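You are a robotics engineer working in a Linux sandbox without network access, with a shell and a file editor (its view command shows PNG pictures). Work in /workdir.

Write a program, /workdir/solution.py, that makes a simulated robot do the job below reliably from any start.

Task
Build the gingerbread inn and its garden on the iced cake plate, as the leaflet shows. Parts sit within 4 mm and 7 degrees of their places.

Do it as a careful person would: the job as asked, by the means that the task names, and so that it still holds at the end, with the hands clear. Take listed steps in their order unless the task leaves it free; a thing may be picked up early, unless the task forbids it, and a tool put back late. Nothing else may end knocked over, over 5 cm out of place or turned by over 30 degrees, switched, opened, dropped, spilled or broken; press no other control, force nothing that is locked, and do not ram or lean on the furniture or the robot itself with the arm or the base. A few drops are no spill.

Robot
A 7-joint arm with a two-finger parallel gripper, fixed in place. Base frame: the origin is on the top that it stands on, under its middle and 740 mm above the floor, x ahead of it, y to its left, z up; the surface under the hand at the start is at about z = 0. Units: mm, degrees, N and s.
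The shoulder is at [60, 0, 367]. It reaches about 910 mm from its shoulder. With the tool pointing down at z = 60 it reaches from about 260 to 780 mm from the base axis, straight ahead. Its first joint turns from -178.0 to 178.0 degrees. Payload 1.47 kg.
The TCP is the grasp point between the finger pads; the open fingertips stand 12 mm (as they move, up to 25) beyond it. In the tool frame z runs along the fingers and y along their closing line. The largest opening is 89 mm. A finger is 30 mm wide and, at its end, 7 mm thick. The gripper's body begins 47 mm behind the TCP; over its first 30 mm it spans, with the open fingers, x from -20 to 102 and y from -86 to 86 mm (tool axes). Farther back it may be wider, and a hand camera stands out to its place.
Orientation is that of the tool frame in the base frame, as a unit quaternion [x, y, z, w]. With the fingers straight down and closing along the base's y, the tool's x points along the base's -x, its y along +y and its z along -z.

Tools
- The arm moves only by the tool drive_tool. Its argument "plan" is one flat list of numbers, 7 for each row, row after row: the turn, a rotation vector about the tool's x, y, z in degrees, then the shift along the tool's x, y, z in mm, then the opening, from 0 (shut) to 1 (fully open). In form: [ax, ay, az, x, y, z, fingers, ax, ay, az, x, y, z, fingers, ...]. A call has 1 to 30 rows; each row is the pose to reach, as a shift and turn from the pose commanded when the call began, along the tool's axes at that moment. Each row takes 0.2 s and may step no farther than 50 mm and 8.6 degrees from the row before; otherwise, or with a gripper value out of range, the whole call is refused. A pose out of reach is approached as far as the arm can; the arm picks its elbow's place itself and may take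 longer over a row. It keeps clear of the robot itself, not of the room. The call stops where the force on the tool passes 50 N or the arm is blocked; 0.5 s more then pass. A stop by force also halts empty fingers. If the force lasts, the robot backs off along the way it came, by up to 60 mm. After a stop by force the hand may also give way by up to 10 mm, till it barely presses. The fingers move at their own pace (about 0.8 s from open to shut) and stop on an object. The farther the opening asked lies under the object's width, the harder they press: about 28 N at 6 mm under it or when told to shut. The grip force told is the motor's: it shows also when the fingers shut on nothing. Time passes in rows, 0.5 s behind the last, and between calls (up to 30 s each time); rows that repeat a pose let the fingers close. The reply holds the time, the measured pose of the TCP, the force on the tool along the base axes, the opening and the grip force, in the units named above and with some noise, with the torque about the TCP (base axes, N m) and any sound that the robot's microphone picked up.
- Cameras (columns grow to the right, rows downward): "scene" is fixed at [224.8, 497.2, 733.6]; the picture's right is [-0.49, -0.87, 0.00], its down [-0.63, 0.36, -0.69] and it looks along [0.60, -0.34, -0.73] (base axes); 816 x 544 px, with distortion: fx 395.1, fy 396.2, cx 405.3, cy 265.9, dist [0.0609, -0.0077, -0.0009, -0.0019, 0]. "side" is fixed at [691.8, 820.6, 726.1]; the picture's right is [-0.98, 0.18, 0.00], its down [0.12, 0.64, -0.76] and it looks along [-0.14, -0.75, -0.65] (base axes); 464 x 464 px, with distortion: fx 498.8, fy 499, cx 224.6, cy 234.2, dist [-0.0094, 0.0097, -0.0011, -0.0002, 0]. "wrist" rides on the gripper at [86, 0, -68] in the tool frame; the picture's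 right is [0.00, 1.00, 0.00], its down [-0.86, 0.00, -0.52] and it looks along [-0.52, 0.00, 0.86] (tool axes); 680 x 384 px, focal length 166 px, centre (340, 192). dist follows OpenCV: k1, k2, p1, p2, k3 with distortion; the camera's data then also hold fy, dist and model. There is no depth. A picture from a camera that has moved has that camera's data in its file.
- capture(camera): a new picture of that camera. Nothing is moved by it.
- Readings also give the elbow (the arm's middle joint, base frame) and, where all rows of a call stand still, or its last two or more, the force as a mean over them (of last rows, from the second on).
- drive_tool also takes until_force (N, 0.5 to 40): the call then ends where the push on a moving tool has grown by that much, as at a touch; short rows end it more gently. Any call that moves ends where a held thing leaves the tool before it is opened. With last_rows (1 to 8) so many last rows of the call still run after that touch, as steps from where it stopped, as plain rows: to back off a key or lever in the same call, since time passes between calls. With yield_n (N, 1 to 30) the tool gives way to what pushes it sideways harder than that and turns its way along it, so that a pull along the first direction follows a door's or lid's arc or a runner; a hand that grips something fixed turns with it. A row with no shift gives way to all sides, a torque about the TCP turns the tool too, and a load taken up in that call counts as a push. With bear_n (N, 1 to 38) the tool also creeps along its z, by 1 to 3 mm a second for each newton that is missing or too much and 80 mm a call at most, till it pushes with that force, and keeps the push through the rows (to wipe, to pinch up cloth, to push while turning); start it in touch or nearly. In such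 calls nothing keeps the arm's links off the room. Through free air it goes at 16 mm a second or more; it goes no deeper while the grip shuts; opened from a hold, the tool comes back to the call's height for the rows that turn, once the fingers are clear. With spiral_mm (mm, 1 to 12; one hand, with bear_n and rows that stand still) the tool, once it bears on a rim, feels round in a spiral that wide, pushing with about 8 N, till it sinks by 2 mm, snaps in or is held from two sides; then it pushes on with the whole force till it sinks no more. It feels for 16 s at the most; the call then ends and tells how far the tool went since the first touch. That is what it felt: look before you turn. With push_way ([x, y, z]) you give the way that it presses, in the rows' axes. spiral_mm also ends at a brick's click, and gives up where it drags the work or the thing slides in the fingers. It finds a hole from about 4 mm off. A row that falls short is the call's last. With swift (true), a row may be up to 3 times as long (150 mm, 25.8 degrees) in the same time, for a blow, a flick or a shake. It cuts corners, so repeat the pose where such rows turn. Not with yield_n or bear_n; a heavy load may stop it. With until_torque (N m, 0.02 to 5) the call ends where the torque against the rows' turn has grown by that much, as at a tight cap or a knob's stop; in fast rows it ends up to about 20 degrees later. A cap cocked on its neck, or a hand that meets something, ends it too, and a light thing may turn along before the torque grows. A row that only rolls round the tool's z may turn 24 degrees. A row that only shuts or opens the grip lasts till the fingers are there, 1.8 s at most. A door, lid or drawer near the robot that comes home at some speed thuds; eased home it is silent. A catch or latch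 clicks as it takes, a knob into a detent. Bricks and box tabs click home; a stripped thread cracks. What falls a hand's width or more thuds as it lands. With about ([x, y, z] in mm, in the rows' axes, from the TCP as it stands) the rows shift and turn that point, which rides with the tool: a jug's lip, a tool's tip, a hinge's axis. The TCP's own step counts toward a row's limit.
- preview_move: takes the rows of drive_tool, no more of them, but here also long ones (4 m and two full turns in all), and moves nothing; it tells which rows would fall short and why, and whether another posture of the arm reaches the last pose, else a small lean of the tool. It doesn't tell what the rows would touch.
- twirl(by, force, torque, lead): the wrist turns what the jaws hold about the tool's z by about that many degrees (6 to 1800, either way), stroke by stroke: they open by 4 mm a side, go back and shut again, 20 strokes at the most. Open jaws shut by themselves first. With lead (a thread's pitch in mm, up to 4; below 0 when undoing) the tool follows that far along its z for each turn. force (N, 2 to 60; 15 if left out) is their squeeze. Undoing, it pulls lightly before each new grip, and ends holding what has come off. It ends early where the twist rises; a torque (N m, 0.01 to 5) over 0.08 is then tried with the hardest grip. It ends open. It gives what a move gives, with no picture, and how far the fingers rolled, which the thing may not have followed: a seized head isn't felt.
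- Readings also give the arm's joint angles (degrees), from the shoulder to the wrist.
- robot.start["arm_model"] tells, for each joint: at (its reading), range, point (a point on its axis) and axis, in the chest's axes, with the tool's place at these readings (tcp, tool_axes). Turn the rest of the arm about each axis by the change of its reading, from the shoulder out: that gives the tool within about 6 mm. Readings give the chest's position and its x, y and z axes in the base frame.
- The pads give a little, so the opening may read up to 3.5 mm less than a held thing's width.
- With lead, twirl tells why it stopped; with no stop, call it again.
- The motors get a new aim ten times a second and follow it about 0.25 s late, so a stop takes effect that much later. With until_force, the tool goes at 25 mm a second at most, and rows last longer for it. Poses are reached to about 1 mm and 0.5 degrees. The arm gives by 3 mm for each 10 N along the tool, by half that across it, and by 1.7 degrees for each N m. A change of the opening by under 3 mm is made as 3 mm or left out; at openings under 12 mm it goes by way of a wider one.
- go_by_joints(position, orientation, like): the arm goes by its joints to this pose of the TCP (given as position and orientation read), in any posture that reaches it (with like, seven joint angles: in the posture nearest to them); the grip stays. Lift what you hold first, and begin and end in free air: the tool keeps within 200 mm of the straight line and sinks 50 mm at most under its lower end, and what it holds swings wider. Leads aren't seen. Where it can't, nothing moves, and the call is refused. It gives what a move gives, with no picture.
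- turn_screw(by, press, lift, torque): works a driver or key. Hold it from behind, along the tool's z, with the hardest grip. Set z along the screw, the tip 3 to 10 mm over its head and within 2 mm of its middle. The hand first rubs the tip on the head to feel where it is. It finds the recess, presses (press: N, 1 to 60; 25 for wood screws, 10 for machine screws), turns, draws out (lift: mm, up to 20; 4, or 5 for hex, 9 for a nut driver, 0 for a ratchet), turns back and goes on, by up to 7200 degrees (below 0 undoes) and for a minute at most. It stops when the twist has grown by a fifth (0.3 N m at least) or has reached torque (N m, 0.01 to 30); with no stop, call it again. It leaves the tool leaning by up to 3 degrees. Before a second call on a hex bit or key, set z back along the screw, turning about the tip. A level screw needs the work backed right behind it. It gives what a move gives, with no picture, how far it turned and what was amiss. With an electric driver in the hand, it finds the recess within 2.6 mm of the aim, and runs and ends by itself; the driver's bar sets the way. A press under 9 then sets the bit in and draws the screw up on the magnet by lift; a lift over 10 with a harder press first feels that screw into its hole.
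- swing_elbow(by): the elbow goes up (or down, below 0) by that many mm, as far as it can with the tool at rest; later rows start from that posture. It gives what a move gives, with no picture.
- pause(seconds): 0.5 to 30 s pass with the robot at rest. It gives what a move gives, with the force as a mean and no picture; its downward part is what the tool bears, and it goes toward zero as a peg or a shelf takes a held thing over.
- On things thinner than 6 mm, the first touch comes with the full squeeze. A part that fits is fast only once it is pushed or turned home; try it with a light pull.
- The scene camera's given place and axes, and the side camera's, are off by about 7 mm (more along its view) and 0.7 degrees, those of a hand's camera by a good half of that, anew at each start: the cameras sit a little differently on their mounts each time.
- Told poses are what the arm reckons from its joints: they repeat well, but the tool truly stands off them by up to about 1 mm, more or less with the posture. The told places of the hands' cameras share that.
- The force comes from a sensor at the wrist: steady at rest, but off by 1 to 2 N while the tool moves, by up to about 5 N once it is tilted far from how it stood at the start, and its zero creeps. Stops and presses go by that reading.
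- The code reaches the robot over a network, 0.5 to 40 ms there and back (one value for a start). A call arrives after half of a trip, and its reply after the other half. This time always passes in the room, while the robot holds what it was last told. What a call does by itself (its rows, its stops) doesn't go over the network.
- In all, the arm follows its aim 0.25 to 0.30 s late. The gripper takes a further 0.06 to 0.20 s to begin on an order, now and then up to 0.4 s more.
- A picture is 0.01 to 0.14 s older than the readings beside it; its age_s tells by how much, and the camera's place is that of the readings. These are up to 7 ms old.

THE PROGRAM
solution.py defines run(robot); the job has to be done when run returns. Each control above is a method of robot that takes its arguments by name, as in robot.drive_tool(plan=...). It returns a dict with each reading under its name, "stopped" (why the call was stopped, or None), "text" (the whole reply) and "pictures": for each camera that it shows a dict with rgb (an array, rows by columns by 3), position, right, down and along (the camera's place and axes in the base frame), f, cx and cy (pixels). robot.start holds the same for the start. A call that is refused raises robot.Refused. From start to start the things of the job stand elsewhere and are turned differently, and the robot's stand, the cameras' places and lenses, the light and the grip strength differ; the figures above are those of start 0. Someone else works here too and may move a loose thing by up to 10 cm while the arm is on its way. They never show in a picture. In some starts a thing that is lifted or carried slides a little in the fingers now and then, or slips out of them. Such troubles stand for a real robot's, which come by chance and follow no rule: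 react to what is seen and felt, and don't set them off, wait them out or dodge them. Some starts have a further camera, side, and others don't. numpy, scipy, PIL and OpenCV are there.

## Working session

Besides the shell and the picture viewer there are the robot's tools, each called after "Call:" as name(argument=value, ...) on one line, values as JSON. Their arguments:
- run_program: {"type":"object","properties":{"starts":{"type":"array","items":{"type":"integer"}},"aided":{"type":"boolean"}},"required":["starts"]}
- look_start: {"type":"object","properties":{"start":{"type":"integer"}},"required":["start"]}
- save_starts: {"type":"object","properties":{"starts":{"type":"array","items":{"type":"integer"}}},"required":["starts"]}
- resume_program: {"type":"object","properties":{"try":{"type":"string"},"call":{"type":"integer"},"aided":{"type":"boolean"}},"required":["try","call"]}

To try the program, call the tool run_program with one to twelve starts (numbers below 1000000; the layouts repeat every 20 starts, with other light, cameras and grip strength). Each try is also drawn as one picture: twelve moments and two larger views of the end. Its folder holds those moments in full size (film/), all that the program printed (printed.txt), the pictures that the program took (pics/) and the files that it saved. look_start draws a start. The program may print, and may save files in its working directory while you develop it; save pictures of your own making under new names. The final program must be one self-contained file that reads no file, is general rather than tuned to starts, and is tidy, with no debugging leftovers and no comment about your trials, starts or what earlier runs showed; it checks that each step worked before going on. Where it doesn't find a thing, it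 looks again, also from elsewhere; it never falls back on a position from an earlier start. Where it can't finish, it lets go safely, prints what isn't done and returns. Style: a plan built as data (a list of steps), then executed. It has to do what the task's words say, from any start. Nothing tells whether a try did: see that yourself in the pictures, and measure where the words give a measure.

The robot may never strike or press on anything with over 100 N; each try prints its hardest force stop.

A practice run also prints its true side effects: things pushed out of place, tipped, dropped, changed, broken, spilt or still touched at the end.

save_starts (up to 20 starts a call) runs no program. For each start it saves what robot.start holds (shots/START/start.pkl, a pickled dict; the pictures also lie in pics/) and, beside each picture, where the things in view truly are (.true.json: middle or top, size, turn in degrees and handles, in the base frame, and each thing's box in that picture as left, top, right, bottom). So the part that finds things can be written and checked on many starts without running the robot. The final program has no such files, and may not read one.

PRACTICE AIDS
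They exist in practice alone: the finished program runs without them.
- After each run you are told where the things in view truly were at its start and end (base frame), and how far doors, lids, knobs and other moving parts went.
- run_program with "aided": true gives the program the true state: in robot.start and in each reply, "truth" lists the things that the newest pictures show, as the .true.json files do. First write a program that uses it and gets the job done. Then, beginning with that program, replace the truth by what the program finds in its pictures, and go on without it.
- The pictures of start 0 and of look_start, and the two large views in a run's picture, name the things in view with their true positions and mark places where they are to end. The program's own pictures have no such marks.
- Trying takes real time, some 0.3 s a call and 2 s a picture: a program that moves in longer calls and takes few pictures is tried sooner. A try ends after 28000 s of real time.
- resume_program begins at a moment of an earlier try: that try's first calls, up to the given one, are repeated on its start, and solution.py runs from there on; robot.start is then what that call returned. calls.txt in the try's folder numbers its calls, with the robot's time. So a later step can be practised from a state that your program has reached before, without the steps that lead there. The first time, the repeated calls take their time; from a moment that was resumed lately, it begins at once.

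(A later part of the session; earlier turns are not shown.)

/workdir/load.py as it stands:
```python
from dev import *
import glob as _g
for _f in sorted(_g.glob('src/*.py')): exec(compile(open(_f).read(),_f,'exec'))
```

```bash
cd /workdir; cat src/f_job.py
```

```text
# ---------------------------------------------------------------- the job

# How far a frame may be off in a fit: turns about x, y, z in degrees, then shifts along them in mm.
ROUGH = (1e-3, 1e-3, 3.0, 25.0, 25.0, 1e-3)
FLAT = (0.02, 0.02, 3.0, 25.0, 25.0, 0.3)
LEVEL = (0.12, 0.12, 0.6, 2.0, 2.0, 0.7)
ARM_ERROR = (0.06, 0.06, 0.06, 0.5, 0.5, 0.5)
MOUNT_ERROR = (0.5, 0.5, 0.5, 4.0, 4.0, 6.0)
STANDING = (0.1, 0.01, 2.0, 3.0, 2.0, 0.01)
LEANING = (0.5, 0.5, 0.5, 0.7, 0.7, 0.7)
ANYHOW = (6.0, 6.0, 6.0, 4.0, 4.0, 4.0)
PLACED = (2.0, 2.0, 2.0, 2.0, 2.0, 2.0)

# The views of the plate at the start: height, roll and lean of the hand.
RING = ((150, -120, 0), (150, -60, 20), (130, 0, 0), (150, 60, 20), (150, 120, 0))

# How high over its place a part first meets its seat, and how much lower it may hang if it has slid.
ENTRY = {"wall": 9, "gable": 62, "roof": 14, "ridge": 6, "split fir": 9, "pointed fir": 77, "gumdrop": 6,
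         "sign": 9, "fence": 9, "stick": 14}
SLIDE = 22.0

# Where a part that stops on its seat's rim is tried next: a sunflower of offsets in mm.
HUNT = [shift(*(0.45 + 0.3 * np.sqrt(n)) * turn("z", 137.5 * n)[:3, 0]) for n in range(1, 41)]

# A step is given up when the same thing has gone wrong this often.
REPEATS = 6

Step = collections.namedtuple("Step", "number kind stuff place")


def takes(step, part):
    return (step.kind, step.stuff) == (part.kind, part.stuff)


class Trouble(Exception):
    """A move or a check that went wrong."""


class Builder:
    """Keeps a model of the board, the plate and the parts, corrects it from pictures, and does the steps."""

    def __init__(self, robot):
        self.arm, self.mishaps = Arm(robot), (Trouble, robot.Refused)
        self.board, self.plate = Frame(np.eye(4)), Frame(np.eye(4))
        self.fixtures = board_solids(self.board) + plate_solids(self.plate)
        self.parts = kit_parts(self.board)
        self.located = False
        self.busy, self.held, self.way_out = None, None, None
        self.astray, self.missed = {}, set()
        self.rng = np.random.default_rng(0)

    def expect(self, worked, otherwise):
        if not worked:
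            raise Trouble(otherwise)

    def bodies(self):
        return self.fixtures + [p for p in self.parts if p not in self.astray]

    def obstacles(self, but=None):
        solids = [b for b in self.fixtures + self.parts if b is not but]
        return np.vstack([clouds(solids), surroundings(self.board.pose)])

    def stands(self, part):
        return tilt(part.pose) < 2 and abs(part.pose[2, 3] - part.home[2, 3]) < 1

    # -- moving

    def padded_hand(self, margin):
        boxes = hand_boxes(max(self.arm.opening, self.arm.width))
        if self.held:
            points = self.held.shape.points
            corners = apply(self.held.local, np.vstack([points, points - SLIDE * UP]))
            boxes = np.vstack([boxes, np.r_[np.c_[corners.min(0), corners.max(0)].ravel(), 0]])
        boxes[:, 6] += margin
        return boxes

    def hop(self, start, goal, boxes, points):
        """The legs of the lowest free way from one pose to another: up, across and down."""
        for height in min(start[2, 3], goal[2, 3]) + np.arange(0, 400, 20):
            way = [within(T, 6) for T in straight(*(raised(T, max(0, height - T[2, 3])) for T in (start, goal)))]
            if all(room_left(T, boxes, nearby(points, T), 1.0) >= 0 for T in way):
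                return [straight(start, way[0]), way, straight(way[-1], goal)]
        raise Trouble("there is no free way")

    def waypoint(self, near):
        """Some pose in the free air over the work. An empty hand may lean there."""
        bearing, reach, height, roll, side, lean = self.rng.uniform((-30, 400, -40, -110, -90, -40), (30, 600, 20, 110, 90, 75))
        ahead = turn("z", heading(near - SHOULDER) + bearing)
        axis = ahead @ turn("z", side) @ turn("y", 0 if self.held else -max(lean, 0)) @ DOWN
        return within(posed(SHOULDER + apply(ahead, (reach, 0, height)), axis[:3, 2], roll), 30)

    def travel(self, goal):
        """Takes the hand and what it holds to the goal, over whatever stands between. The way decides how the
        joints end up, so it makes a detour where the direct way would twist the arm."""
        self.come_out()
        arm, routes = self.arm, []
        boxes, points = self.padded_hand(12), thinned(self.obstacles(self.held), 7.0)
        for count in [0] + [1] * 12 + [2] * 30:
            stops = [arm.tool] + [self.waypoint((arm.tool + goal)[:3, 3] / 2) for _ in range(count)] + [goal]
            legs = [leg for A, B in zip(stops, stops[1:]) for leg in self.hop(A, B, boxes, points)]
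            routes.append((arm.linkage.twist(arm.joints, sum(legs, [])) + 1.5 * count, legs))
            if min(cost for cost, _ in routes) < 3 + len(routes) ** 2 / 12:
                break
        self.expect(arm.follow(min(routes, key=lambda route: route[0])[1]), "the move was cut short")

    def come_out(self):
        """Takes the hand gently back out from between the parts."""
        goal, self.way_out = self.way_out, None
        if goal is not None:
            free = self.arm.move(within(goal, 1), pace=9)
            self.expect(not self.held or self.holds(self.held), "the part has left the fingers")
            self.expect(free, "the hand didn't come up freely")

    # -- looking

    def find_work(self):
        """Finds board and plate: from the first pictures, or else from a sweep high over the table."""
        arm = self.arm
        views = [View(p, arm.mount if name == "wrist" else None) for name, p in arm.robot.start["pictures"].items()]
        for bearing in (None, 0, 50, 0, -50):
            if bearing is not None:
                self.come_out()
                high = within(raised(arm.aim, 430 - arm.aim[2, 3]), 20)
                arm.follow([[high], straight(high, posed(apply(turn("z", bearing), (500, 0, 430)), -UP, 0))])
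                views = [arm.look(), arm.look("scene")]
            score, pose = find_board(views)
            self.located = score > 0.3 and self.survey(pose)
            if self.located:
                return
        raise Trouble("the board with the plate wasn't found")

    def survey(self, pose):
        """Finds board and plate near a pose, and how the hand camera truly sits, from a ring of views."""
        arm = self.arm
        self.board.local = self.plate.local = pose

        def view_from(height, roll, lean):
            T = self.plate.pose @ shift(0, -30, height) @ turn("x", lean)
            return self.view_from(posed(T[:3, 3], -T[:3, 2], roll))

        views = [view_from(260, 0, 0)]
        adjust(views, self.bodies(), {self.board: ROUGH, self.plate: ROUGH}, (16, 10, 5))
        views += [view_from(*where) for where in RING]
        loose = {self.plate: FLAT, arm.mount: MOUNT_ERROR, **{view.carrier: ARM_ERROR for view in views}}
        found, expected = adjust(views, self.bodies(), loose, (16, 8, 4, 2, 2))[self.plate]
        adjust(views, self.bodies(), {self.board: ROUGH}, (12, 6, 3, 2))
        return found > max(300, 0.7 * expected)

    def view_from(self, goal):
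        """A picture from the goal, or from as little above it as leaves room."""
        self.come_out()
        if not self.held:
            self.arm.opening = OPEN
        boxes, points = self.padded_hand(14), thinned(self.obstacles(self.held), 7.0)
        while room_left(within(goal, 15), boxes, nearby(points, goal), 1.0) < 0:
            goal = raised(goal, 10)
        self.travel(within(goal, 15))
        return self.arm.look()

    def look_round(self, spot, height):
        rolls = np.array([100, 0, -100]) * (1 if roll_of(self.arm.tool) > 0 else -1) + self.rng.uniform(-15, 15)
        return [self.view_from(posed(np.r_[spot[:2], height], -UP, roll)) for roll in rolls]

    def recognise(self, part, views):
        """Puts the part where the views show it. False if they don't."""
        bodies = self.bodies() + [part]
        for _ in range(2):
            pose = locate(views, part, bodies, self.board.pose, self.rng)
            if pose is None:
                break
            part.put(pose, self.board)
            found, expected = adjust(views, bodies, {part: STANDING if self.stands(part) else ANYHOW}, (6, 4, 3, 2, 2))[part]
            if found > max(20, 0.62 * expected):
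                part.put(right_way_up(part), self.board)
                return True
        part.local = part.home
        return False

    def search(self, part):
        """Looks for a part where it was last known, then over the whole board, and has a close look at it."""
        spots = apply(self.board.pose, [(x, y, 0) for x in (-270, 0, 270) for y in (-130, 50)])
        last = self.astray[part]
        for spot in [last] + sorted(spots, key=lambda s: norm(s - last)):
            if self.recognise(part, self.look_round(spot, 185)):
                corners = apply(part.pose, part.shape.points)
                if self.recognise(part, self.look_round(apply(part.pose, part.middle), corners[:, 2].max() + 45)):
                    del self.astray[part]
                    return True
        return False

    def doubt(self, part):
        """Notes that a part isn't where the model has it."""
        self.astray[part] = apply(part.pose, part.middle)
        part.put(part.pose if part.parent is self.plate else self.board.pose @ part.home, self.board)

    def fit_plate(self):
        found, expected = adjust([self.arm.look()], self.bodies(), {self.plate: LEVEL}, (5, 2, 2))[self.plate]
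        self.located = found > 0.5 * expected
        self.expect(self.located, "the plate isn't where it was")

    def sits(self, part, place, views):
        """Whether the views show the part at its place; the model then has it there."""
        was = part.local, part.parent
        part.local, part.parent = place, self.plate
        share = presence(views, self.bodies()).get(part, 1.0)
        found, expected = adjust(views, self.bodies(), {self.plate: LEVEL, part: PLACED}, (5, 3, 2))[part]
        mm, degrees = apart(part.local @ shift(*part.middle), place @ shift(*part.middle))
        part.local = place
        if share > 0.3 and found >= 0.35 * expected - 3 and mm < 5 and degrees < 6:
            return True
        part.local, part.parent = was
        return False

    # -- handling a part

    def choose(self, step, later):
        """The part for this step and its grip; of two like parts, the one that leaves the other a good grip."""
        def best(part, place, second):
            return choose_grip(part.kind, part.pose, self.plate.pose @ place, self.obstacles(part), second)

        like = [p for p in self.parts if takes(step, p)]
        free = [p for p in like if p.parent is self.board]
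        later = [s for s in later if takes(s, like[0])]
        options = []
        for part in free:
            grip = None if part in self.astray else best(part, step.place, len(free) < len(like))
            rest = [best(p, s.place, True) for p, s in zip([p for p in free if p is not part], later)]
            if grip:
                options.append((grip.cost + sum(g.cost if g else 100 for g in rest), part, grip))
        self.expect(options, "no grip reaches both the part and its place")
        return min(options, key=lambda option: option[0])[1:]

    def holds(self, part):
        return abs(self.arm.width - part.width + 1) < 2.8 and self.arm.squeeze > 0.6

    def pick(self, part, grip):
        arm, spin, wide = self.arm, inv(part.pose) @ grip.source, openings(part.kind)[0]
        goal = grip.source @ grip.tool
        way = (drawn_out(goal, 1) - goal)[:3, 3]
        tips = apply(goal, [(x, 0, fingertip(wide)) for x in (-15, 15)])
        depth = min(60, (apply(part.pose, part.shape.points) @ way).max() - (tips @ way).min())
        self.come_out()
        arm.opening = 50.0 if self.stands(part) else wide
        self.travel(within(drawn_out(goal, depth + 25), 3))

        views = [arm.look()]
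        found, expected = adjust(views, self.bodies(), {part: STANDING if self.stands(part) else LEANING}, (6, 3, 2))[part]
        shares = presence(views, self.bodies())
        gone = [p for p, share in shares.items() if share < 0.25 and p.parent is self.board and p is not part]
        if found < 0.45 * expected or shares.get(part, 1) < 0.3:
            gone.append(part)
        for p in gone:
            self.doubt(p)
        self.expect(not gone, "a part isn't where it was")
        self.expect(apart(part.pose @ spin, grip.source)[0] < 5, "the part isn't quite where it was")

        goal = part.pose @ spin @ grip.tool
        arm.opening, self.way_out = wide, drawn_out(goal, max(depth + 6, 35))
        self.expect(arm.move(drawn_out(goal, depth + 6)) and arm.feel(goal, 5, pace=4), "the fingers met something")
        if part.stuff == "fir":
            arm.pinch(part.width)
        else:
            arm.fingers(part.width - (3.0 if part.kind == "gumdrop" else 4.5))
        if not self.holds(part):
            arm.fingers(wide)
            raise Trouble("the fingers didn't close on the part")
        if self.stands(part) and (part.kind == "gumdrop" or apart(part.local, part.home)[0] < 3):
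            part.home = part.local
        centred = from_six(to_six(inv(arm.tool) @ goal) * (0, 1, 0, 1, 0, 1))
        part.local, part.parent, self.held = centred @ inv(grip.tool), arm.hand, part
        self.come_out()

    def seat(self, goal, slack, offsets):
        """Lowers the held part by feel. Where it stops on a rim, it tries the offsets round the spot where it has
        come lowest. True once it is within slack of the goal."""
        arm, soft = self.arm, self.held.kind == "gumdrop"
        force, pace = (2.0, 1.0) if soft else (4.0, 2.0)
        least, lowest = np.inf, goal
        for n, offset in enumerate([np.eye(4)] + offsets):
            aim = offset @ lowest
            if n:
                arm.drive([raised(arm.aim, 2.5)] + [raised(aim, arm.over(goal) + 2.5)] * 3)
            arm.feel(aim, force, pace)
            if arm.over(goal) > slack and n == 0 and not soft and self.holds(self.held):
                arm.settle()
            self.expect(self.holds(self.held), "the part has left the fingers")
            if arm.over(goal) < slack:
                return True
            if arm.over(goal) < least - 0.5:
                least, lowest = arm.over(goal), aim
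        return False

    def let_go(self, local, parent, way_out):
        part, self.held = self.held, None
        part.local, part.parent, self.way_out = local, parent, way_out
        self.arm.fingers(openings(part.kind)[1])
        self.come_out()

    def put(self, step, grip):
        arm, part, entry = self.arm, self.held, ENTRY[step.kind]
        place = inv(self.plate.pose) @ grip.place
        second = any(p.kind == part.kind and p.parent is self.plate for p in self.parts)

        def goal():
            return let_go_at(part.kind, self.plate.pose @ place, inv(part.local), second) @ inv(part.local)

        def check(worked):
            self.expect(self.holds(part), "the part has left the fingers")
            self.expect(worked, "the part didn't go home")

        self.travel(within(raised(goal(), entry + SLIDE + 4), 3))
        self.fit_plate()
        self.way_out = raised(goal(), entry + SLIDE + 4)
        check(arm.feel(raised(goal(), entry + 4), 4, pace=5))
        self.fit_plate()
        if part.kind == "roof":
            check(arm.move(backed(raised(goal(), entry + 3), 3), until_force=4) and arm.feel(raised(backed(goal(), 3), 3), 4))
            arm.feel(backed(goal(), 3), 4)
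            arm.feel(goal(), 4, pace=1)
            check(apart(arm.tool, goal())[0] < 4)
        else:
            check(arm.move(raised(goal(), entry + 3), rest=1))
            if entry > 40:
                arm.feel(raised(goal(), entry / 2 + 5), 4, pace=4)
            slack, tries = {"gumdrop": (1.3, 14), "ridge": (4.0, 0), "stick": (2.5, 8)}.get(part.kind, (2.5, 4))
            check(self.seat(goal(), slack, HUNT[:tries]))
        self.let_go(place, self.plate, backed(arm.aim, 45) if part.kind == "roof" else raised(arm.aim, 55))

    def set_back(self):
        """Stands the held part in its holder, where it can be gripped afresh. A part that has slid in the fingers
        stops early, so it is let go where it comes lowest."""
        arm, part, home = self.arm, self.held, self.board.pose @ self.held.home
        points, boxes = nearby(self.obstacles(part), home, 400), hand_boxes(openings(part.kind)[1], part.width)
        goal = min(home @ spins(part.kind) @ inv(part.local), key=lambda T: strain(T[None]) - 100 * room_left(T, boxes, points, 0.0))
        above = within(raised(goal, 20 + SLIDE), 1)
        self.travel(above)
        self.way_out = above
        self.seat(goal, 5, [T @ T @ T for T in HUNT[:8]] + [np.eye(4)])
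        self.let_go(part.home, self.board, raised(arm.aim, 55))

    def stand_up(self, part):
        grip = choose_grip(part.kind, part.pose, self.board.pose @ part.home, self.obstacles(part))
        self.expect(grip, f"the {part.name} lies where the fingers can't take it")
        self.pick(part, grip)
        self.set_back()

    # -- one step

    def regroup(self, step):
        """Makes sure of the work and, after a mishap, empties the hand and finds whatever has gone astray."""
        if self.held and not self.holds(self.held):
            self.doubt(self.held)
            self.held, self.way_out = None, raised(self.arm.aim, 50)
        if not self.located:
            self.find_work()
        if self.held:
            self.set_back()
        for part in list(self.astray):
            if (takes(step, part) or part not in self.missed) and not self.search(part):
                self.missed.add(part)
                self.expect(not takes(step, part), f"the {part.name} is nowhere to be seen")

    def attempt(self, step, later):
        self.regroup(step)
        for part in self.parts:
            if takes(step, part) and part.parent is self.board and not self.stands(part):
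                middle = apply(self.plate.pose @ step.place, part.middle)
                if norm(apply(part.pose, part.middle) - middle) < 5 and self.sits(part, step.place, self.look_round(middle, 0)):
                    return
                self.busy = part
                self.stand_up(part)
        self.busy, grip = self.choose(step, later)
        self.pick(self.busy, grip)
        self.put(step, grip)
        self.expect(self.confirm(self.busy, [self.arm.look()]), "the part doesn't sit at its place")

    def confirm(self, part, views):
        """Whether a part sits where it was put, by the views or else by a closer look."""
        return self.sits(part, part.local, views) or self.sits(part, part.local, self.look_round(part.pose[:3, 3], 0))

    def do(self, step, later):
        """Does a step, starting it anew after each mishap. True if it is done."""
        hindrances = collections.Counter()
        while max(hindrances.values(), default=0) < REPEATS:
            self.busy = None
            try:
                self.attempt(step, later)
                return True
            except self.mishaps as mishap:
                hindrances[str(mishap)] += 1
                print(f"Step {step.number}, {step.kind}: {mishap}.")
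                if self.busy and not self.held and set(self.astray) <= self.missed:
                    self.doubt(self.busy)
        return False

    # -- the end

    def inspect(self):
        """Has a last look at all that stands on the plate, and leaves the hand high over it."""
        views = self.look_round(apply(self.plate.pose, (0, -70, 0)), 200)
        for part in self.parts:
            if part.parent is self.plate and not self.confirm(part, views):
                print(f"Not done: the {part.name} no longer seems to sit at its place.")
        self.view_from(posed(apply(self.plate.pose, (0, -60, 300)), -UP, 0))

    def finish(self):
        try:
            if self.held:
                self.set_back()
            if self.located:
                self.inspect()
        except self.mishaps as mishap:
            print(f"The last check is not done: {mishap}.")


def run(robot):
    plan = [Step(number, kind, stuff, place) for number, kind, stuff, places in LEAFLET for place in places]
    builder = Builder(robot)
    for n, step in enumerate(plan):
        if not builder.do(step, plan[n + 1:]):
            print("Not done:", ", ".join(f"{s.kind} (step {s.number})" for s in plan[n:]))
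            break
    builder.finish()
```

```bash
cd /workdir; ls runs | tail -15; cat st.py; cat runs/018_start25/printed.txt; head -75 runs/018_start25/log.txt | cut -c1-260
```

```text
017_start30
017_start32
017_start37
017_start38
017_start39
018_start22
018_start23
018_start25
018_start26
018_start27
018_start28
018_start31
018_start32
018_start35
018_start36
import re,sys,glob,collections,numpy as np
S=collections.defaultdict(list);SH=collections.defaultdict(list);H=collections.defaultdict(list)
for d in sorted(glob.glob(f'runs/{sys.argv[1]}*')):
    seat=[];final=False
    for l in open(d+'/log.txt'):
        t=l[13:].strip()
        if t.startswith('inspect'): final=True
        if m:=re.match(r'SEAT (.*?) (\d+) ([-\d.]+)',t):
            if m[2]=='0': seat.append([m[1]])
            seat[-1].append(m[3])
        if m:=re.match(r'SITS (.*?) (\d) share (\S+) hits (\d+)/(\d+) off (\S+) (\S+)',t):
            S[m[1].split()[-1]+'F'*final].append((float(m[3]),(int(m[4])+1)/(int(m[5])+1),float(m[6]),float(m[7])))
        if m:=re.match(r'SHARES (\d+)/(\d+)(.*)',t):
            for w in m[3].split():
                k,v=w.split(':');SH[k].append(float(v))
                if '*' in k: H[k].append(int(m[1])/max(1,int(m[2])))
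    print(d[9:],' ; '.join(s[0]+' '+' '.join(s[1:]) for s in seat if len(s)>2))
if len(sys.argv)>2:
    for k,v in S.items():
        v=np.array(v);print(k,len(v),'share',np.sort(v[:,0])[:3],'hits',np.sort(v[:,1])[:3].round(2),'mm',np.sort(v[:,2])[-3:],'deg',np.sort(v[:,3])[-3:])
    print({k:sorted(v)[:3] for k,v in SH.items()});print({k:np.round(sorted(v)[:2],2).tolist() for k,v in H.items()})
Step 3, gable: the part didn't go home.
Step 3, gable: the part didn't go home.
Step 3, gable: the part didn't go home.
Step 3, gable: the part didn't go home.
Step 3, gable: the part didn't go home.
Step 3, gable: the part didn't go home.
Not done: gable (step 3), gable (step 3), roof (step 4), roof (step 4), ridge (step 5), split fir (step 6), split fir (step 6), pointed fir (step 7), pointed fir (step 7), gumdrop (step 8), gumdrop (step 8), gumdrop (step 8), gumdrop (step 8), sign (step 9), fence (step 10), fence (step 10), stick (step 11), stick (step 11)
Not done: the wall no longer seems to sit at its place.
[  0    0.0] survey 
[  1    7.3]     drive n30  at [ 21.6 114.4 330.1] F [0.  0.1 0.1] w 88.8 g 0.1 J [-63 -15  41 136  60  69 -60]  
[  2   14.0]     drive n30  at [  6.5 -16.  270.6] F [ 0.1 -0.1 -0.1] w 88.8 g 0.1 J [-33  16  44 113  -5  50 -13]  
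[  3   16.0]     drive n7  at [  0.1 -30.1 260.3] F [-0.1 -0.1 -0.2] w 88.8 g 0.0 J [-22  23  37 104 -16  59  10]  
[  3   16.0] DETOUR 6 direct 39 best 4 0.3s
[  4   16.0]   fit0 board [-0.  -0.  -0.7  3.7 -6.7  0. ] (347, 643) | plate [-0.   0.  -0.6  0.3 -6.9  0. ] (121, 194) 0.2s
[  5   23.1]     drive n30  at [ 13.5  57.7 271.7] F [ 0.   0.  -0.2] w 88.8 g 0.2 J [-23   6  30 120  -4  55  -7]  
[  6   27.9]     drive n21  at [  0.4 -30.2 150.6] F [-0.1  0.1 -0.3] w 88.8 g 0.1 J [-26  38  42 106 -34  49 -98]  
[  6   27.9] DETOUR 6 direct 6 best 4 0.3s
[  8   31.8]     drive n16  at [ -0.  -30.3 149.9] F [-0.2 -0.1 -0.2] w 88.8 g 0.2 J [ -3  44  26  86 -29  74 -43]  
[ 10   35.9]     drive n17  at [ -0.3 -29.9 129.4] F [ 0.1 -0.1 -0.2] w 88.8 g 0.1 J [ -5  33  18 108 -15  41  10]  
[ 12   39.8]     drive n16  at [  0.  -29.7 149.7] F [-0.  -0.1 -0.5] w 88.8 g 0.1 J [ 12  41   4  86 -14  70  69]  
[ 13   39.8]       truth-model: split fir#6 [-1.   5.2  0. ] tilt 0/0 yaw 1 ; pointed fir#8 [-1.4  5.7  0. ] tilt 0/0 yaw 1 ; fence#11 [-0.7  5.4 -0. ] tilt 0/0 yaw 1 ; split fir#7 [-1.   5.6  0. ] tilt 0/0 yaw 1
[ 14   43.9]     drive n17  at [  0.2 -30.2 150.5] F [-0.1 -0.1 -0.4] w 88.8 g 0.1 J [ 15  29  -4 108   3  43 118]  
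[ 15   43.9]       truth-model: split fir#6 [-1.   5.2  0. ] tilt 0/0 yaw 1 ; pointed fir#8 [-1.4  5.7  0. ] tilt 0/0 yaw 1 ; fence#11 [-0.7  5.4 -0. ] tilt 0/0 yaw 1 ; split fir#7 [-1.   5.6  0. ] tilt 0/0 yaw 1
[ 15   43.9]   fit1 plate [ 0.  -0.   0.4  3.1  3.5  0. ] (1332, 1373) | mount [-0.   0.2 -0.4  0.9 -0.8  7.1]  | view [ 0.   0.  -0.  -0.  -0.1  0.2]  | view [-0.   0.  -0.   0.2 -0.   0.2]  | view [-0.   0.  -0.   0.1  0.1  0.2]  | view [-0.   0.   0.  -0.2 
[ 15   43.9]   fit2 board [ 0.   0.   0.6 -0.6  2.9 -0. ] (2612, 3462) 1.2s
[ 15   43.9] pick wall#0 c50 tool[ 64.5   0.  168.   58.3  -0.   50.4]
[ 16   55.2]     drive n30  at [-167.9 -133.8  133.6] F [ 0.4  0.2 -0.1] w 49.9 g 0.0 J [  5  56   9  72 -51  41 -31]  
[ 17   58.6]     drive n14  at [-221.4 -165.7  126.8] F [ 0.3  0.3 -0.2] w 49.9 g 0.1 J [  7  72  10  48 -61  46 -93]  
[ 18   58.6]   fit3 wall#0 [ 0.  -0.   0.2 -1.3  0.4  0. ] (66, 67) 0.0s
[ 19   60.0]     drive n4  at [-223.1 -165.6  108.3] F [ 0.2  0.2 -0.4] w 22.1 g 0.0 J [  7  74  10  47 -61  45 -93]  
[ 20   63.0]     drive n12 {'until_force': 5} at [-223.2 -165.7   64.5] F [ 0.2  0.1 -0.3] w 22.1 g 0.1 J [  8  82   9  39 -61  44 -93]  
[ 20   63.0] SHARES 66/67 wal*:0.95 wal:0.92 roo:0.92 roo:0.94
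[ 21   64.6]     drive n3  at [-223.1 -165.5   63.8] F [ 0.2  0.2 -0.3] w 7.7 g 21.9 J [  8  82   8  40 -61  44 -92]  
[ 22   66.5]     drive n7  at [-222.8 -166.   108.4] F [ 0.2  0.1 -0.7] w 7.7 g 21.3 J [  8  75   9  46 -60  46 -93]  
[ 22   66.5] put wall@[55.  35.5] c50 tool[ 64.5   0.  168.   58.3  -0.   50.4]
[ 23   72.6]     drive n27  at [ 54.7 -23.1 115. ] F [-0.1 -0.1 -0.8] w 7.7 g 21.5 J [ 17  58  12  68 -25  96 -16]  
[ 24   72.6]       truth-model: wall#0 [ 0.6 -1.   0.7] tilt 0/0 yaw 0
[ 24   72.6]   fit4 plate [ 0.1 -0.  -0.1  0.2  0.3 -0.1] (368, 372) 0.2s
[ 25   74.5]     drive n6 {'until_force': 4} at [ 54.7 -22.9  92.9] F [-0.1 -0.2 -0.6] w 7.7 g 21.8 J [ 17  60  12  68 -25  94 -16]  
[ 26   74.5]       truth-model: wall#0 [ 0.2 -0.3  0.8] tilt 0/0 yaw 0
[ 26   74.5]   fit5 plate [-0.  -0.   0.1 -0.  -0.1  0. ] (344, 359) 0.2s
[ 27   75.9]     drive n3  at [ 54.7 -22.8  91.8] F [-0.1 -0.2 -0.7] w 7.7 g 21.3 J [ 17  60  12  68 -26  94 -16]  
[ 28   78.1]     drive n8 {'until_force': 4.0} at [ 54.7 -23.3  79.6] F [-0.3 -0.3  0.1] w 7.7 g 21.2 J [ 17  61  11  68 -26  93 -15]  
[ 28   78.1] SEAT wall 0 -0.2 [-0.3 -0.3]
[ 29   79.7]     drive n3  at [ 54.7 -23.3  79.5] F [-0.2 -0.4 -0.1] w 15.2 g 0.1 J [ 17  61  11  68 -26  93 -15]  
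[ 30   82.0]     drive n9  at [ 55.6 -22.7 135. ] F [-0.1 -0.1 -0.3] w 15.2 g 0.1 J [ 17  55  12  69 -25  97 -17]  
[ 31   82.0]   fit6 plate [-0.1  0.  -0.1 -0.1 -0.1  0.2] (355, 357) | wall#0 [-0.3  0.3 -0.2 -0.5 -0.2 -0.3] (41, 44) 0.2s
[ 31   82.0] SITS wall 1 share 0.91 hits 41/44 off 0.5 0.4 
[ 31   82.0] pick wall#1 c38 tool[-46.6  -0.  173.9 -60.2  -0.   53.4]
[ 32   88.1]     drive n24  at [-219.1 -115.8  128. ] F [-0.   0.  -0.2] w 50.4 g 0.1 J [ 13  62 -10  64 -23  37  66]  
[ 33   88.1]   fit7 wall#1 [-0.  -0.  -0.1  0.   0.6 -0. ] (113, 113) 0.1s
[ 34   89.7]     drive n4  at [-220.1 -114.3  109.4] F [-0.1  0.2  0.1] w 22.4 g 0.0 J [ 12  64 -10  63 -23  35  66]  
[ 35   92.6]     drive n12 {'until_force': 5} at [-219.7 -114.3   67.9] F [ 0.2  0.1 -0.2] w 22.4 g 0.0 J [ 12  69 -11  60 -23  33  68]  
[ 35   92.6] SHARES 113/113 wal*:0.90 roo:0.85 roo:0.89 gab:0.97 yel:0.86
[ 36   94.2]     drive n3  at [-219.6 -114.3   67.9] F [ 0.2  0.2 -0.2] w 7.7 g 13.2 J [ 12  69 -11  60 -23  33  68]  
[ 37   96.1]     drive n7  at [-219.5 -114.2  109. ] F [ 0.1 -0.  -0.6] w 7.7 g 12.9 J [ 12  64  -9  63 -25  36  68]  
[ 37   96.1] put wall@[-55.   35.5] c38 tool[-46.6  -0.  173.9 -60.2  -0.   53.4]
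[ 38  102.9]     drive n30  at [-47.2 108.7 229.3] F [-0.1 -0.1 -0.4] w 8.0 g 13.5 J [ -4   5  -5 132  36  36 -72]  
[ 39  105.3]     drive n9  at [-54.8  95.9 119. ] F [ 0.3 -0.2 -0.2] w 8.0 g 13.3 J [ -10   23    2  129   67   26 -118]  
[ 39  105.3] DETOUR 2 direct 5 best 0 0.2s
[ 40  105.3]       truth-model: wall#1 [-0.9  0.  -0.1] tilt 0/0 yaw 1
[ 40  105.3]   fit8 plate [ 0.   0.2  0.1  0.1 -0.3 -0.2] (324, 363) 0.2s
[ 41  107.3]     drive n6 {'until_force': 4} at [-55.1  95.6  96.6] F [ 0.1  0.1 -0.5] w 8.0 g 13.2 J [ -10   27    4  128   71   25 -123]  
[ 42  107.3]       truth-model: wall#1 [-0.6  0.1 -0. ] tilt 0/0 yaw 0
[ 42  107.3]   fit9 plate [ 0.   0.  -0.   0.2  0.1 -0. ] (390, 420) 0.2s
[ 43  108.7]     drive n3  at [-55.2  95.7  96.1] F [-0.1 -0.2 -0.4] w 8.0 g 12.8 J [ -11   27    4  128   71   25 -123]  
[ 44  110.8]     drive n8 {'until_force': 4.0} at [-54.8  96.3  83.8] F [ 0.  -0.  -0.4] w 7.7 g 12.7 J [ -11   29    4  127   73   24 -126]  
[ 44  110.8] SEAT wall 0 -0.0 [0.2 0.4]
[ 45  112.2]     drive n3  at [-54.7  96.4  83.8] F [0. 0. 0.] w 15.2 g 0.0 J [ -11   29    4  127   73   24 -126]  
[ 46  114.5]     drive n9  at [-54.4  95.9 138.7] F [-0.  -0.1  0.1] w 15.2 g 0.1 J [  -9   20    2  130   64   27 -115]  
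[ 47  114.5]   fit10 plate [ 0.  -0.   0.  -0.1 -0.1  0. ] (306, 309) | wall#1 [ 0.1 -0.1  0.2 -0.3  0.4 -1.1] (101, 109) 0.2s
[ 47  114.5] SITS wall 1 share 0.83 hits 101/109 off 1.2 0.3 
[ 47  114.5] pick gable#4 c2 tool[ -9.4  -0.  179.8  -2.5  -0.  112. ]
[ 48  120.4]     drive n21  at [-278.1   40.5  189.9] F [-0.1  0.1 -0.1] w 50.4 g 0.0 J [  7  60 -32  56  27  65  20]  
[ 49  120.4]   fit11 gable#4 [ 0.  -0.  -0.1  0.3  0.2 -0. ] (102, 105) 0.1s
[ 50  122.0]     drive n4  at [-277.9   42.9  170.9] F [-0.1  0.   0.1] w 22.4 g 0.1 J [  7  61 -31  57  27  63  20]  
[ 51  125.1]     drive n13 {'until_force': 5} at [-277.8   42.3  125.1] F [ 0.1 -0.1  0. ] w 22.4 g 0.1 J [  6  65 -30  58  28  58  20]  
[ 51  125.1] SHARES 102/105 roo:0.82 roo:0.78 gab*:0.88 gab:0.89
[ 52  126.7]     drive n3  at [-277.9   42.4  126.1] F [-0.1  0.1 -0. ] w 7.7 g 12.0 J [  6  64 -30  58  28  59  20]  
[ 53  128.8]     drive n8  at [-277.6   41.8  170.6] F [-0.2 -0.1 -1. ] w 7.7 g 12.3 J [  6  61 -31  57  26  63  20]  
[ 53  128.8] put gable@[ 0.  80.5] c2 tool[ -9.4  -0.  179.8  -2.5  -0.  112. ]
[ 54  135.7]     drive n30  at [-221.6  225.8  362.4] F [-0.1 -0.2 -0.9] w 7.7 g 11.8 J [ -5  25 -24  80  10  77 -93]  
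[ 55  141.8]     drive n28  at [  3.   81.6 231. ] F [-0.1  0.  -0.6] w 7.7 g 12.1 J [ 18   4 -13 131  -5  41  48]  
```

```bash
cd /workdir; cat rp.py; cat fake.py; cat all.sh; cat ed.py
```

```text
from load import *
import sys
class FakeRobot:
    Refused=KeyError
    def __init__(s): s.start=start(0)
def frames(b): return dict(board=b.board, plate=b.plate, mount=b.arm.mount, hand=b.arm.hand, **{f"{p.name}#{i}": p for i, p in enumerate(b.parts)})
class Run:
    def __init__(s,name):
        s.dir=sorted(glob.glob(f'runs/{name}*'))[0];s.adj=pickle.load(open(s.dir+'/adj.pkl','rb')) if os.path.exists(s.dir+'/adj.pkl') else []
        calls=[int(l.split()[0]) for l in open(s.dir+'/calls.txt') if 'capture' in l]
        pics=[p for p in sorted(glob.glob(s.dir+'/pics/*.png'),key=lambda p:int(os.path.basename(p).split('_')[0])) if not os.path.basename(p).startswith('000')]
        s.pics=dict(zip(calls,pics));s.b=Builder(FakeRobot());s.F=frames(s.b)
    def set(s,state):
        for k,(L,par) in state.items(): s.F[k].local=L.copy();s.F[k].parent=s.F[par] if par else None
    def view(s,call,cam='wrist',opening=OPEN):
        return View(loadpic(s.pics[call] if call else s.dir+f'/pics/000_{cam}.png'),s.b.arm.mount if cam=='wrist' else None,opening)
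    def load(s,n,when='after'):
        a=s.adj[n];s.set(a[when]);V=[]
        for (call,cam,op,car),car2 in zip(a['views'],a['carriers']):
            v=s.view(call,cam,op);v.carrier.local=(car if when=='before' else car2).copy();V.append(v)
        return V
def overlay(v,B,k=2,gain=1.0,reach=2,crop=None,hand=True):
    B=B+v.hand;dr=v.draw(B);im=cv2.resize(np.clip(v.rgb*gain,0,255).astype(np.uint8),None,fx=k,fy=k,interpolation=cv2.INTER_CUBIC)
    for i in np.unique(dr[0][dr[0]>=0]):
        b=B[i]
        if b.name=='table' or b.stuff=='other' or (b.name=='hand' and not hand):continue
        e=Edges.__new__(Edges);e.view=v;e.body=b
        if e.lay_out(B,i,dr,True,3.):
            for u in e.uv: cv2.circle(im,(int((u[0]+.5)*k),int((u[1]+.5)*k)),k//4,(255,0,255) if b.stuff in('icing','mint','red') else (0,255,255),-1)
    if crop: im=im[crop[1]*k:crop[3]*k,crop[0]*k:crop[2]*k]
    return im
if __name__=='__main__':
    R=Run(sys.argv[1]);ims=[]
    for n in sys.argv[2:]:
        for v in R.load(int(n)): ims.append(overlay(v,R.b.bodies(),crop=(100,0,580,330)))
    save(grid(ims,2))
"""Offline stand-in: python3 fake.py START [event ...]; events: slide:N, slip:N, topple:N, move:N (N = pick number)"""
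import sys,os,collections
from dev import start,plateT,np,cv2,Rot
import kin
sys.path.insert(0,'/workdir');N=int(sys.argv[1]);s0=start(N%20);P=plateT(N%20)
BLIND='blind' in sys.argv;sys.argv=[a for a in sys.argv if a!='blind']
if N>=20:
    g=np.random.default_rng(N);D=np.eye(4);D[:3,:3]=Rot.from_euler('z',g.uniform(-8,8),degrees=True).as_matrix();D[:2,3]=g.uniform(-15,15,2);P=P@D
os.makedirs('/tmp/fk'+sys.argv[1],exist_ok=True)
import load as L
os.chdir('/tmp/fk'+sys.argv[1])
import solution as S
EV={int(e.split(':')[1]):e.split(':')[0] for e in sys.argv[2:]}
class Fake:
    class Refused(Exception):pass
    def __init__(s):
        s.W=L.Frame(P);s.fix=L.board_solids(s.W)+L.plate_solids(s.W);s.parts=L.kit_parts(s.W)
        s.hand=L.Frame(L.shift(*s0['position']));s.hand.local[:3,:3]=Rot.from_quat(s0['orientation']).as_matrix();s.open=88.9;s.held=None;s.q=kin.ik(s0['joint angles'],s.hand.local);s.Q=[];s.cnt=collections.Counter();s.n=0;s.t=0;s.ev=None
        s.start=s.reply();s.start['arm_model']=s0['arm_model'];s.start['chest position']=s0['chest position'];s.start['chest axes']=s0['chest axes'];s.start['pictures']={c:s.pic(c) for c in('wrist','scene')}
    def reply(s,stop=None,text=''):
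        T=s.hand.local
        return {'t':s.t,'position':T[:3,3].tolist(),'orientation':Rot.from_matrix(T[:3,:3]).as_quat().tolist(),'grip_width':s.hw-1 if s.held else s.open,'gripper_force':4. if s.held else 0.,'contact_force':[0,0,0],'moment':[0,0,0],'joint angles':s.q.tolist(),'stopped':stop,'text':text,'pictures':{}}
    def pic(s,cam):
        p=dict(s0['pictures'][cam])
        if cam=='wrist':
            T=s.hand.local@L.MOUNT;p.update(position=T[:3,3],right=T[:3,0],down=T[:3,1],along=T[:3,2])
        if BLIND: return p
        v=L.View(p,L.Frame(L.MOUNT) if cam=='wrist' else None,s.open);B=s.fix+s.parts+v.hand;lab=v.draw(B)[0]
        st=np.array([L.STUFFS.index(b.stuff) for b in B]+[L.STUFFS.index('wood')])[lab];y,x=np.indices(st.shape);st[(st==L.STUFFS.index('mint'))&((x+y)%12<3)]=L.STUFFS.index('stripe')
        c=L.PALETTE;g=((c[:,2]+1.4)*10-c[:,0]-c[:,1])/3;rgb=np.exp(np.c_[g+c[:,0],g,g+c[:,1]])-8
        p['rgb']=cv2.GaussianBlur(np.clip(rgb[st],0,255),(0,0),.7).astype(np.uint8);return p
    def capture(s,camera):
        r=s.reply();r['pictures']={camera:s.pic(camera)};return r
    def seats(s,p): return [p.home]+[T for _,k,st,pl in L.LEAFLET if (k,st)==(p.kind,p.stuff) for T in pl]
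    def drive_tool(s,plan,until_force=None,**k):
        A=s.hand.local;rows=np.reshape(plan,(-1,7));last=np.eye(4);s.t+=.2*len(rows)+.5
        assert 1<=len(rows)<=30
        for r in rows:
            D=L.from_six(r[:6]);mm,dg=L.apart(last,D);last=D
            if mm>50 or dg>8.6 or not 0<=r[6]<=1: raise AssertionError(f'refused {mm} {dg} {r[6]}')
            was=s.hand.local;s.hand.local=A@D;s.open=r[6]*88.9;p=s.held
            s.q=kin.ik(kin.ik(s.q,L.blend(was,s.hand.local,.5)),s.hand.local,30);s.Q.append(np.r_[s.q,kin.fk(s.q,True)[2][3,2],s.t])
            mm,dg=L.apart(kin.fk(s.q),s.hand.local)
            if mm>2 or dg>1: s.hand.local=kin.fk(s.q);s.cnt['REACH']+=1;return s.reply(text='out of reach')
            if p:
                mid=lambda T:L.apply(T,p.middle);near=min(s.seats(p),key=lambda T:L.norm(mid(P@T)-mid(p.pose)))
                if s.open>s.hw+1:
                    s.held=None;p.put(p.pose,s.W)
                    if L.norm(mid(P@near)-mid(p.pose))<15: p.local=near
                elif s.ev and p.pose[2,3]>s.z0+20:
                    e,s.ev=s.ev,None;print('EVENT',e,p.name)
                    if e=='slide': p.put(L.raised(p.pose,-7),s.hand)
                    elif e=='move':
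                        q=s.parts[-2];q.local=L.shift(-25,25,0)@q.local
                    else:
                        s.held=None;p.parent=s.W;p.local=p.home@(L.shift(6,0,0)@L.turn('x',9) if e=='slip' and p.kind in L.OUTLINES else np.eye(4) if e=='slip' else L.shift(0,-13,p.width/2-(15.5 if p.kind=='ridge' else 0))@L.turn('z',170 if p.kind in L.ROUND else 0)@L.turn('x',90))
                        if e=='gone': p.local=L.shift(0,0,-700)
                        return s.reply('held thing left')
                elif until_force and L.norm((mid(P@near)-mid(p.pose))[:2])<10 and (mid(P@near)-mid(p.pose))[2]>1:
                    s.hand.local=L.raised(s.hand.local,(mid(P@near)-mid(p.pose))[2]);return s.reply('force')
            else:
                for p in s.parts:
                    q=L.apply(L.inv(s.hand.local)@p.pose,L.cloud(p.shape));q=q[(abs(q[:,0])<15)&(q[:,2]>-15)&(q[:,2]<L.fingertip(s.open))&(abs(q[:,1])<s.open/2+8)]
                    if len(q) and np.ptp(q[:,1])>s.open+.3:
                        s.held=p;s.hw=np.ptp(q[:,1]) if np.ptp(q[:,1])>25 else p.width;p.put(p.pose,s.hand);s.n+=1;s.ev=EV.get(s.n);s.z0=p.pose[2,3];break
        return s.reply()
    def swing_elbow(s,by):
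        s.t+=1;s.cnt['swing']+=1;z=lambda q:kin.fk(q,True)[2][3,2]
        for _ in range(30):
            n=np.linalg.svd(kin.fk(s.q,True)[1])[2][-1];c=max((kin.ik(s.q+k*n,s.hand.local) for k in(-4,4)),key=z)
            if z(c)<z(s.q)+.4:break
            s.q=c
        return s.reply()
    def go_by_joints(s,position,orientation,like):
        G=L.shift(*position);G[:3,:3]=Rot.from_quat(orientation).as_matrix();q=kin.ik(like,G,60);a,b=s.hand.local[:3,3],G[:3,3]
        W=np.array([kin.fk(s.q+(q-s.q)*u)[:3,3] for u in np.linspace(0,1,30)]);off=np.linalg.norm(W[:,None]-np.linspace(a,b,30),axis=2).min(1).max()
        if off>200 or W[:,2].min()<min(a[2],b[2])-50 or L.apart(kin.fk(q),G)[0]>2:
            s.cnt['REFUSED']+=1;S.log('refused',s.q,q,off,W[:,2].min()-min(a[2],b[2]));raise s.Refused('no way')
        s.t+=1+abs(q-s.q).max()/60;s.cnt['joints']+=1;s.q=q;s.hand.local=G;return s.reply()
F=Fake()
if BLIND:
    def vinit(v,picture,mount=None,opening=0):
        v.carrier=L.Frame(F.hand.local);v.size=(0,0)
    S.View.__init__=vinit;S.find_board=lambda v:(1,P);S.adjust=lambda v,b,loose,r:{f:(1000,1000) for f in loose};S.presence=lambda v,b:{}
    S.locate=lambda v,part,*a:F.parts[S._S['b'].parts.index(part)].pose
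S.run(F)
Q=np.array(F.Q);Q=Q[Q[:,8]>10];m=np.minimum(Q[:,:7]-kin.RANGE[:,0],kin.RANGE[:,1]-Q[:,:7]).min(0)
print(N,'t',round(F.t),'left',sum(not any(p.local is T for T in F.seats(p)[1:]) for p in F.parts),'margin',m.astype(int),'J6',int(Q[:,5].min()),'elbow',int(Q[:,7].min()),'step',int(abs(np.diff(Q[:,:7],axis=0)).max(1)[np.diff(Q[:,8])==0].max()),dict(F.cnt),[int(l.split('DETOUR')[1].split()[0]) for l in open('log.txt') if 'DETOUR' in l])
#!/bin/bash
export OMP_NUM_THREADS=1
seq $1 $2 | awk '$1%20!=9' | xargs -P2 -I{} sh -c "python3 fake.py {} blind $3 $4 $5 2>&1 | grep '^Step\|^[0-9]* t \|Error' | uniq | tail -3 | cut -c1-170"
def sub(path,*pairs):
    s=open(path).read()
    for a,b in pairs:
        if isinstance(a,tuple):
            i=s.index(a[0]);j=s.index(a[1],i) if a[1] else len(s);s=s[:i]+b+s[j:]
        else:
            assert s.count(a)==1,(a,s.count(a));s=s.replace(a,b)
    open(path,'w').write(s)
```

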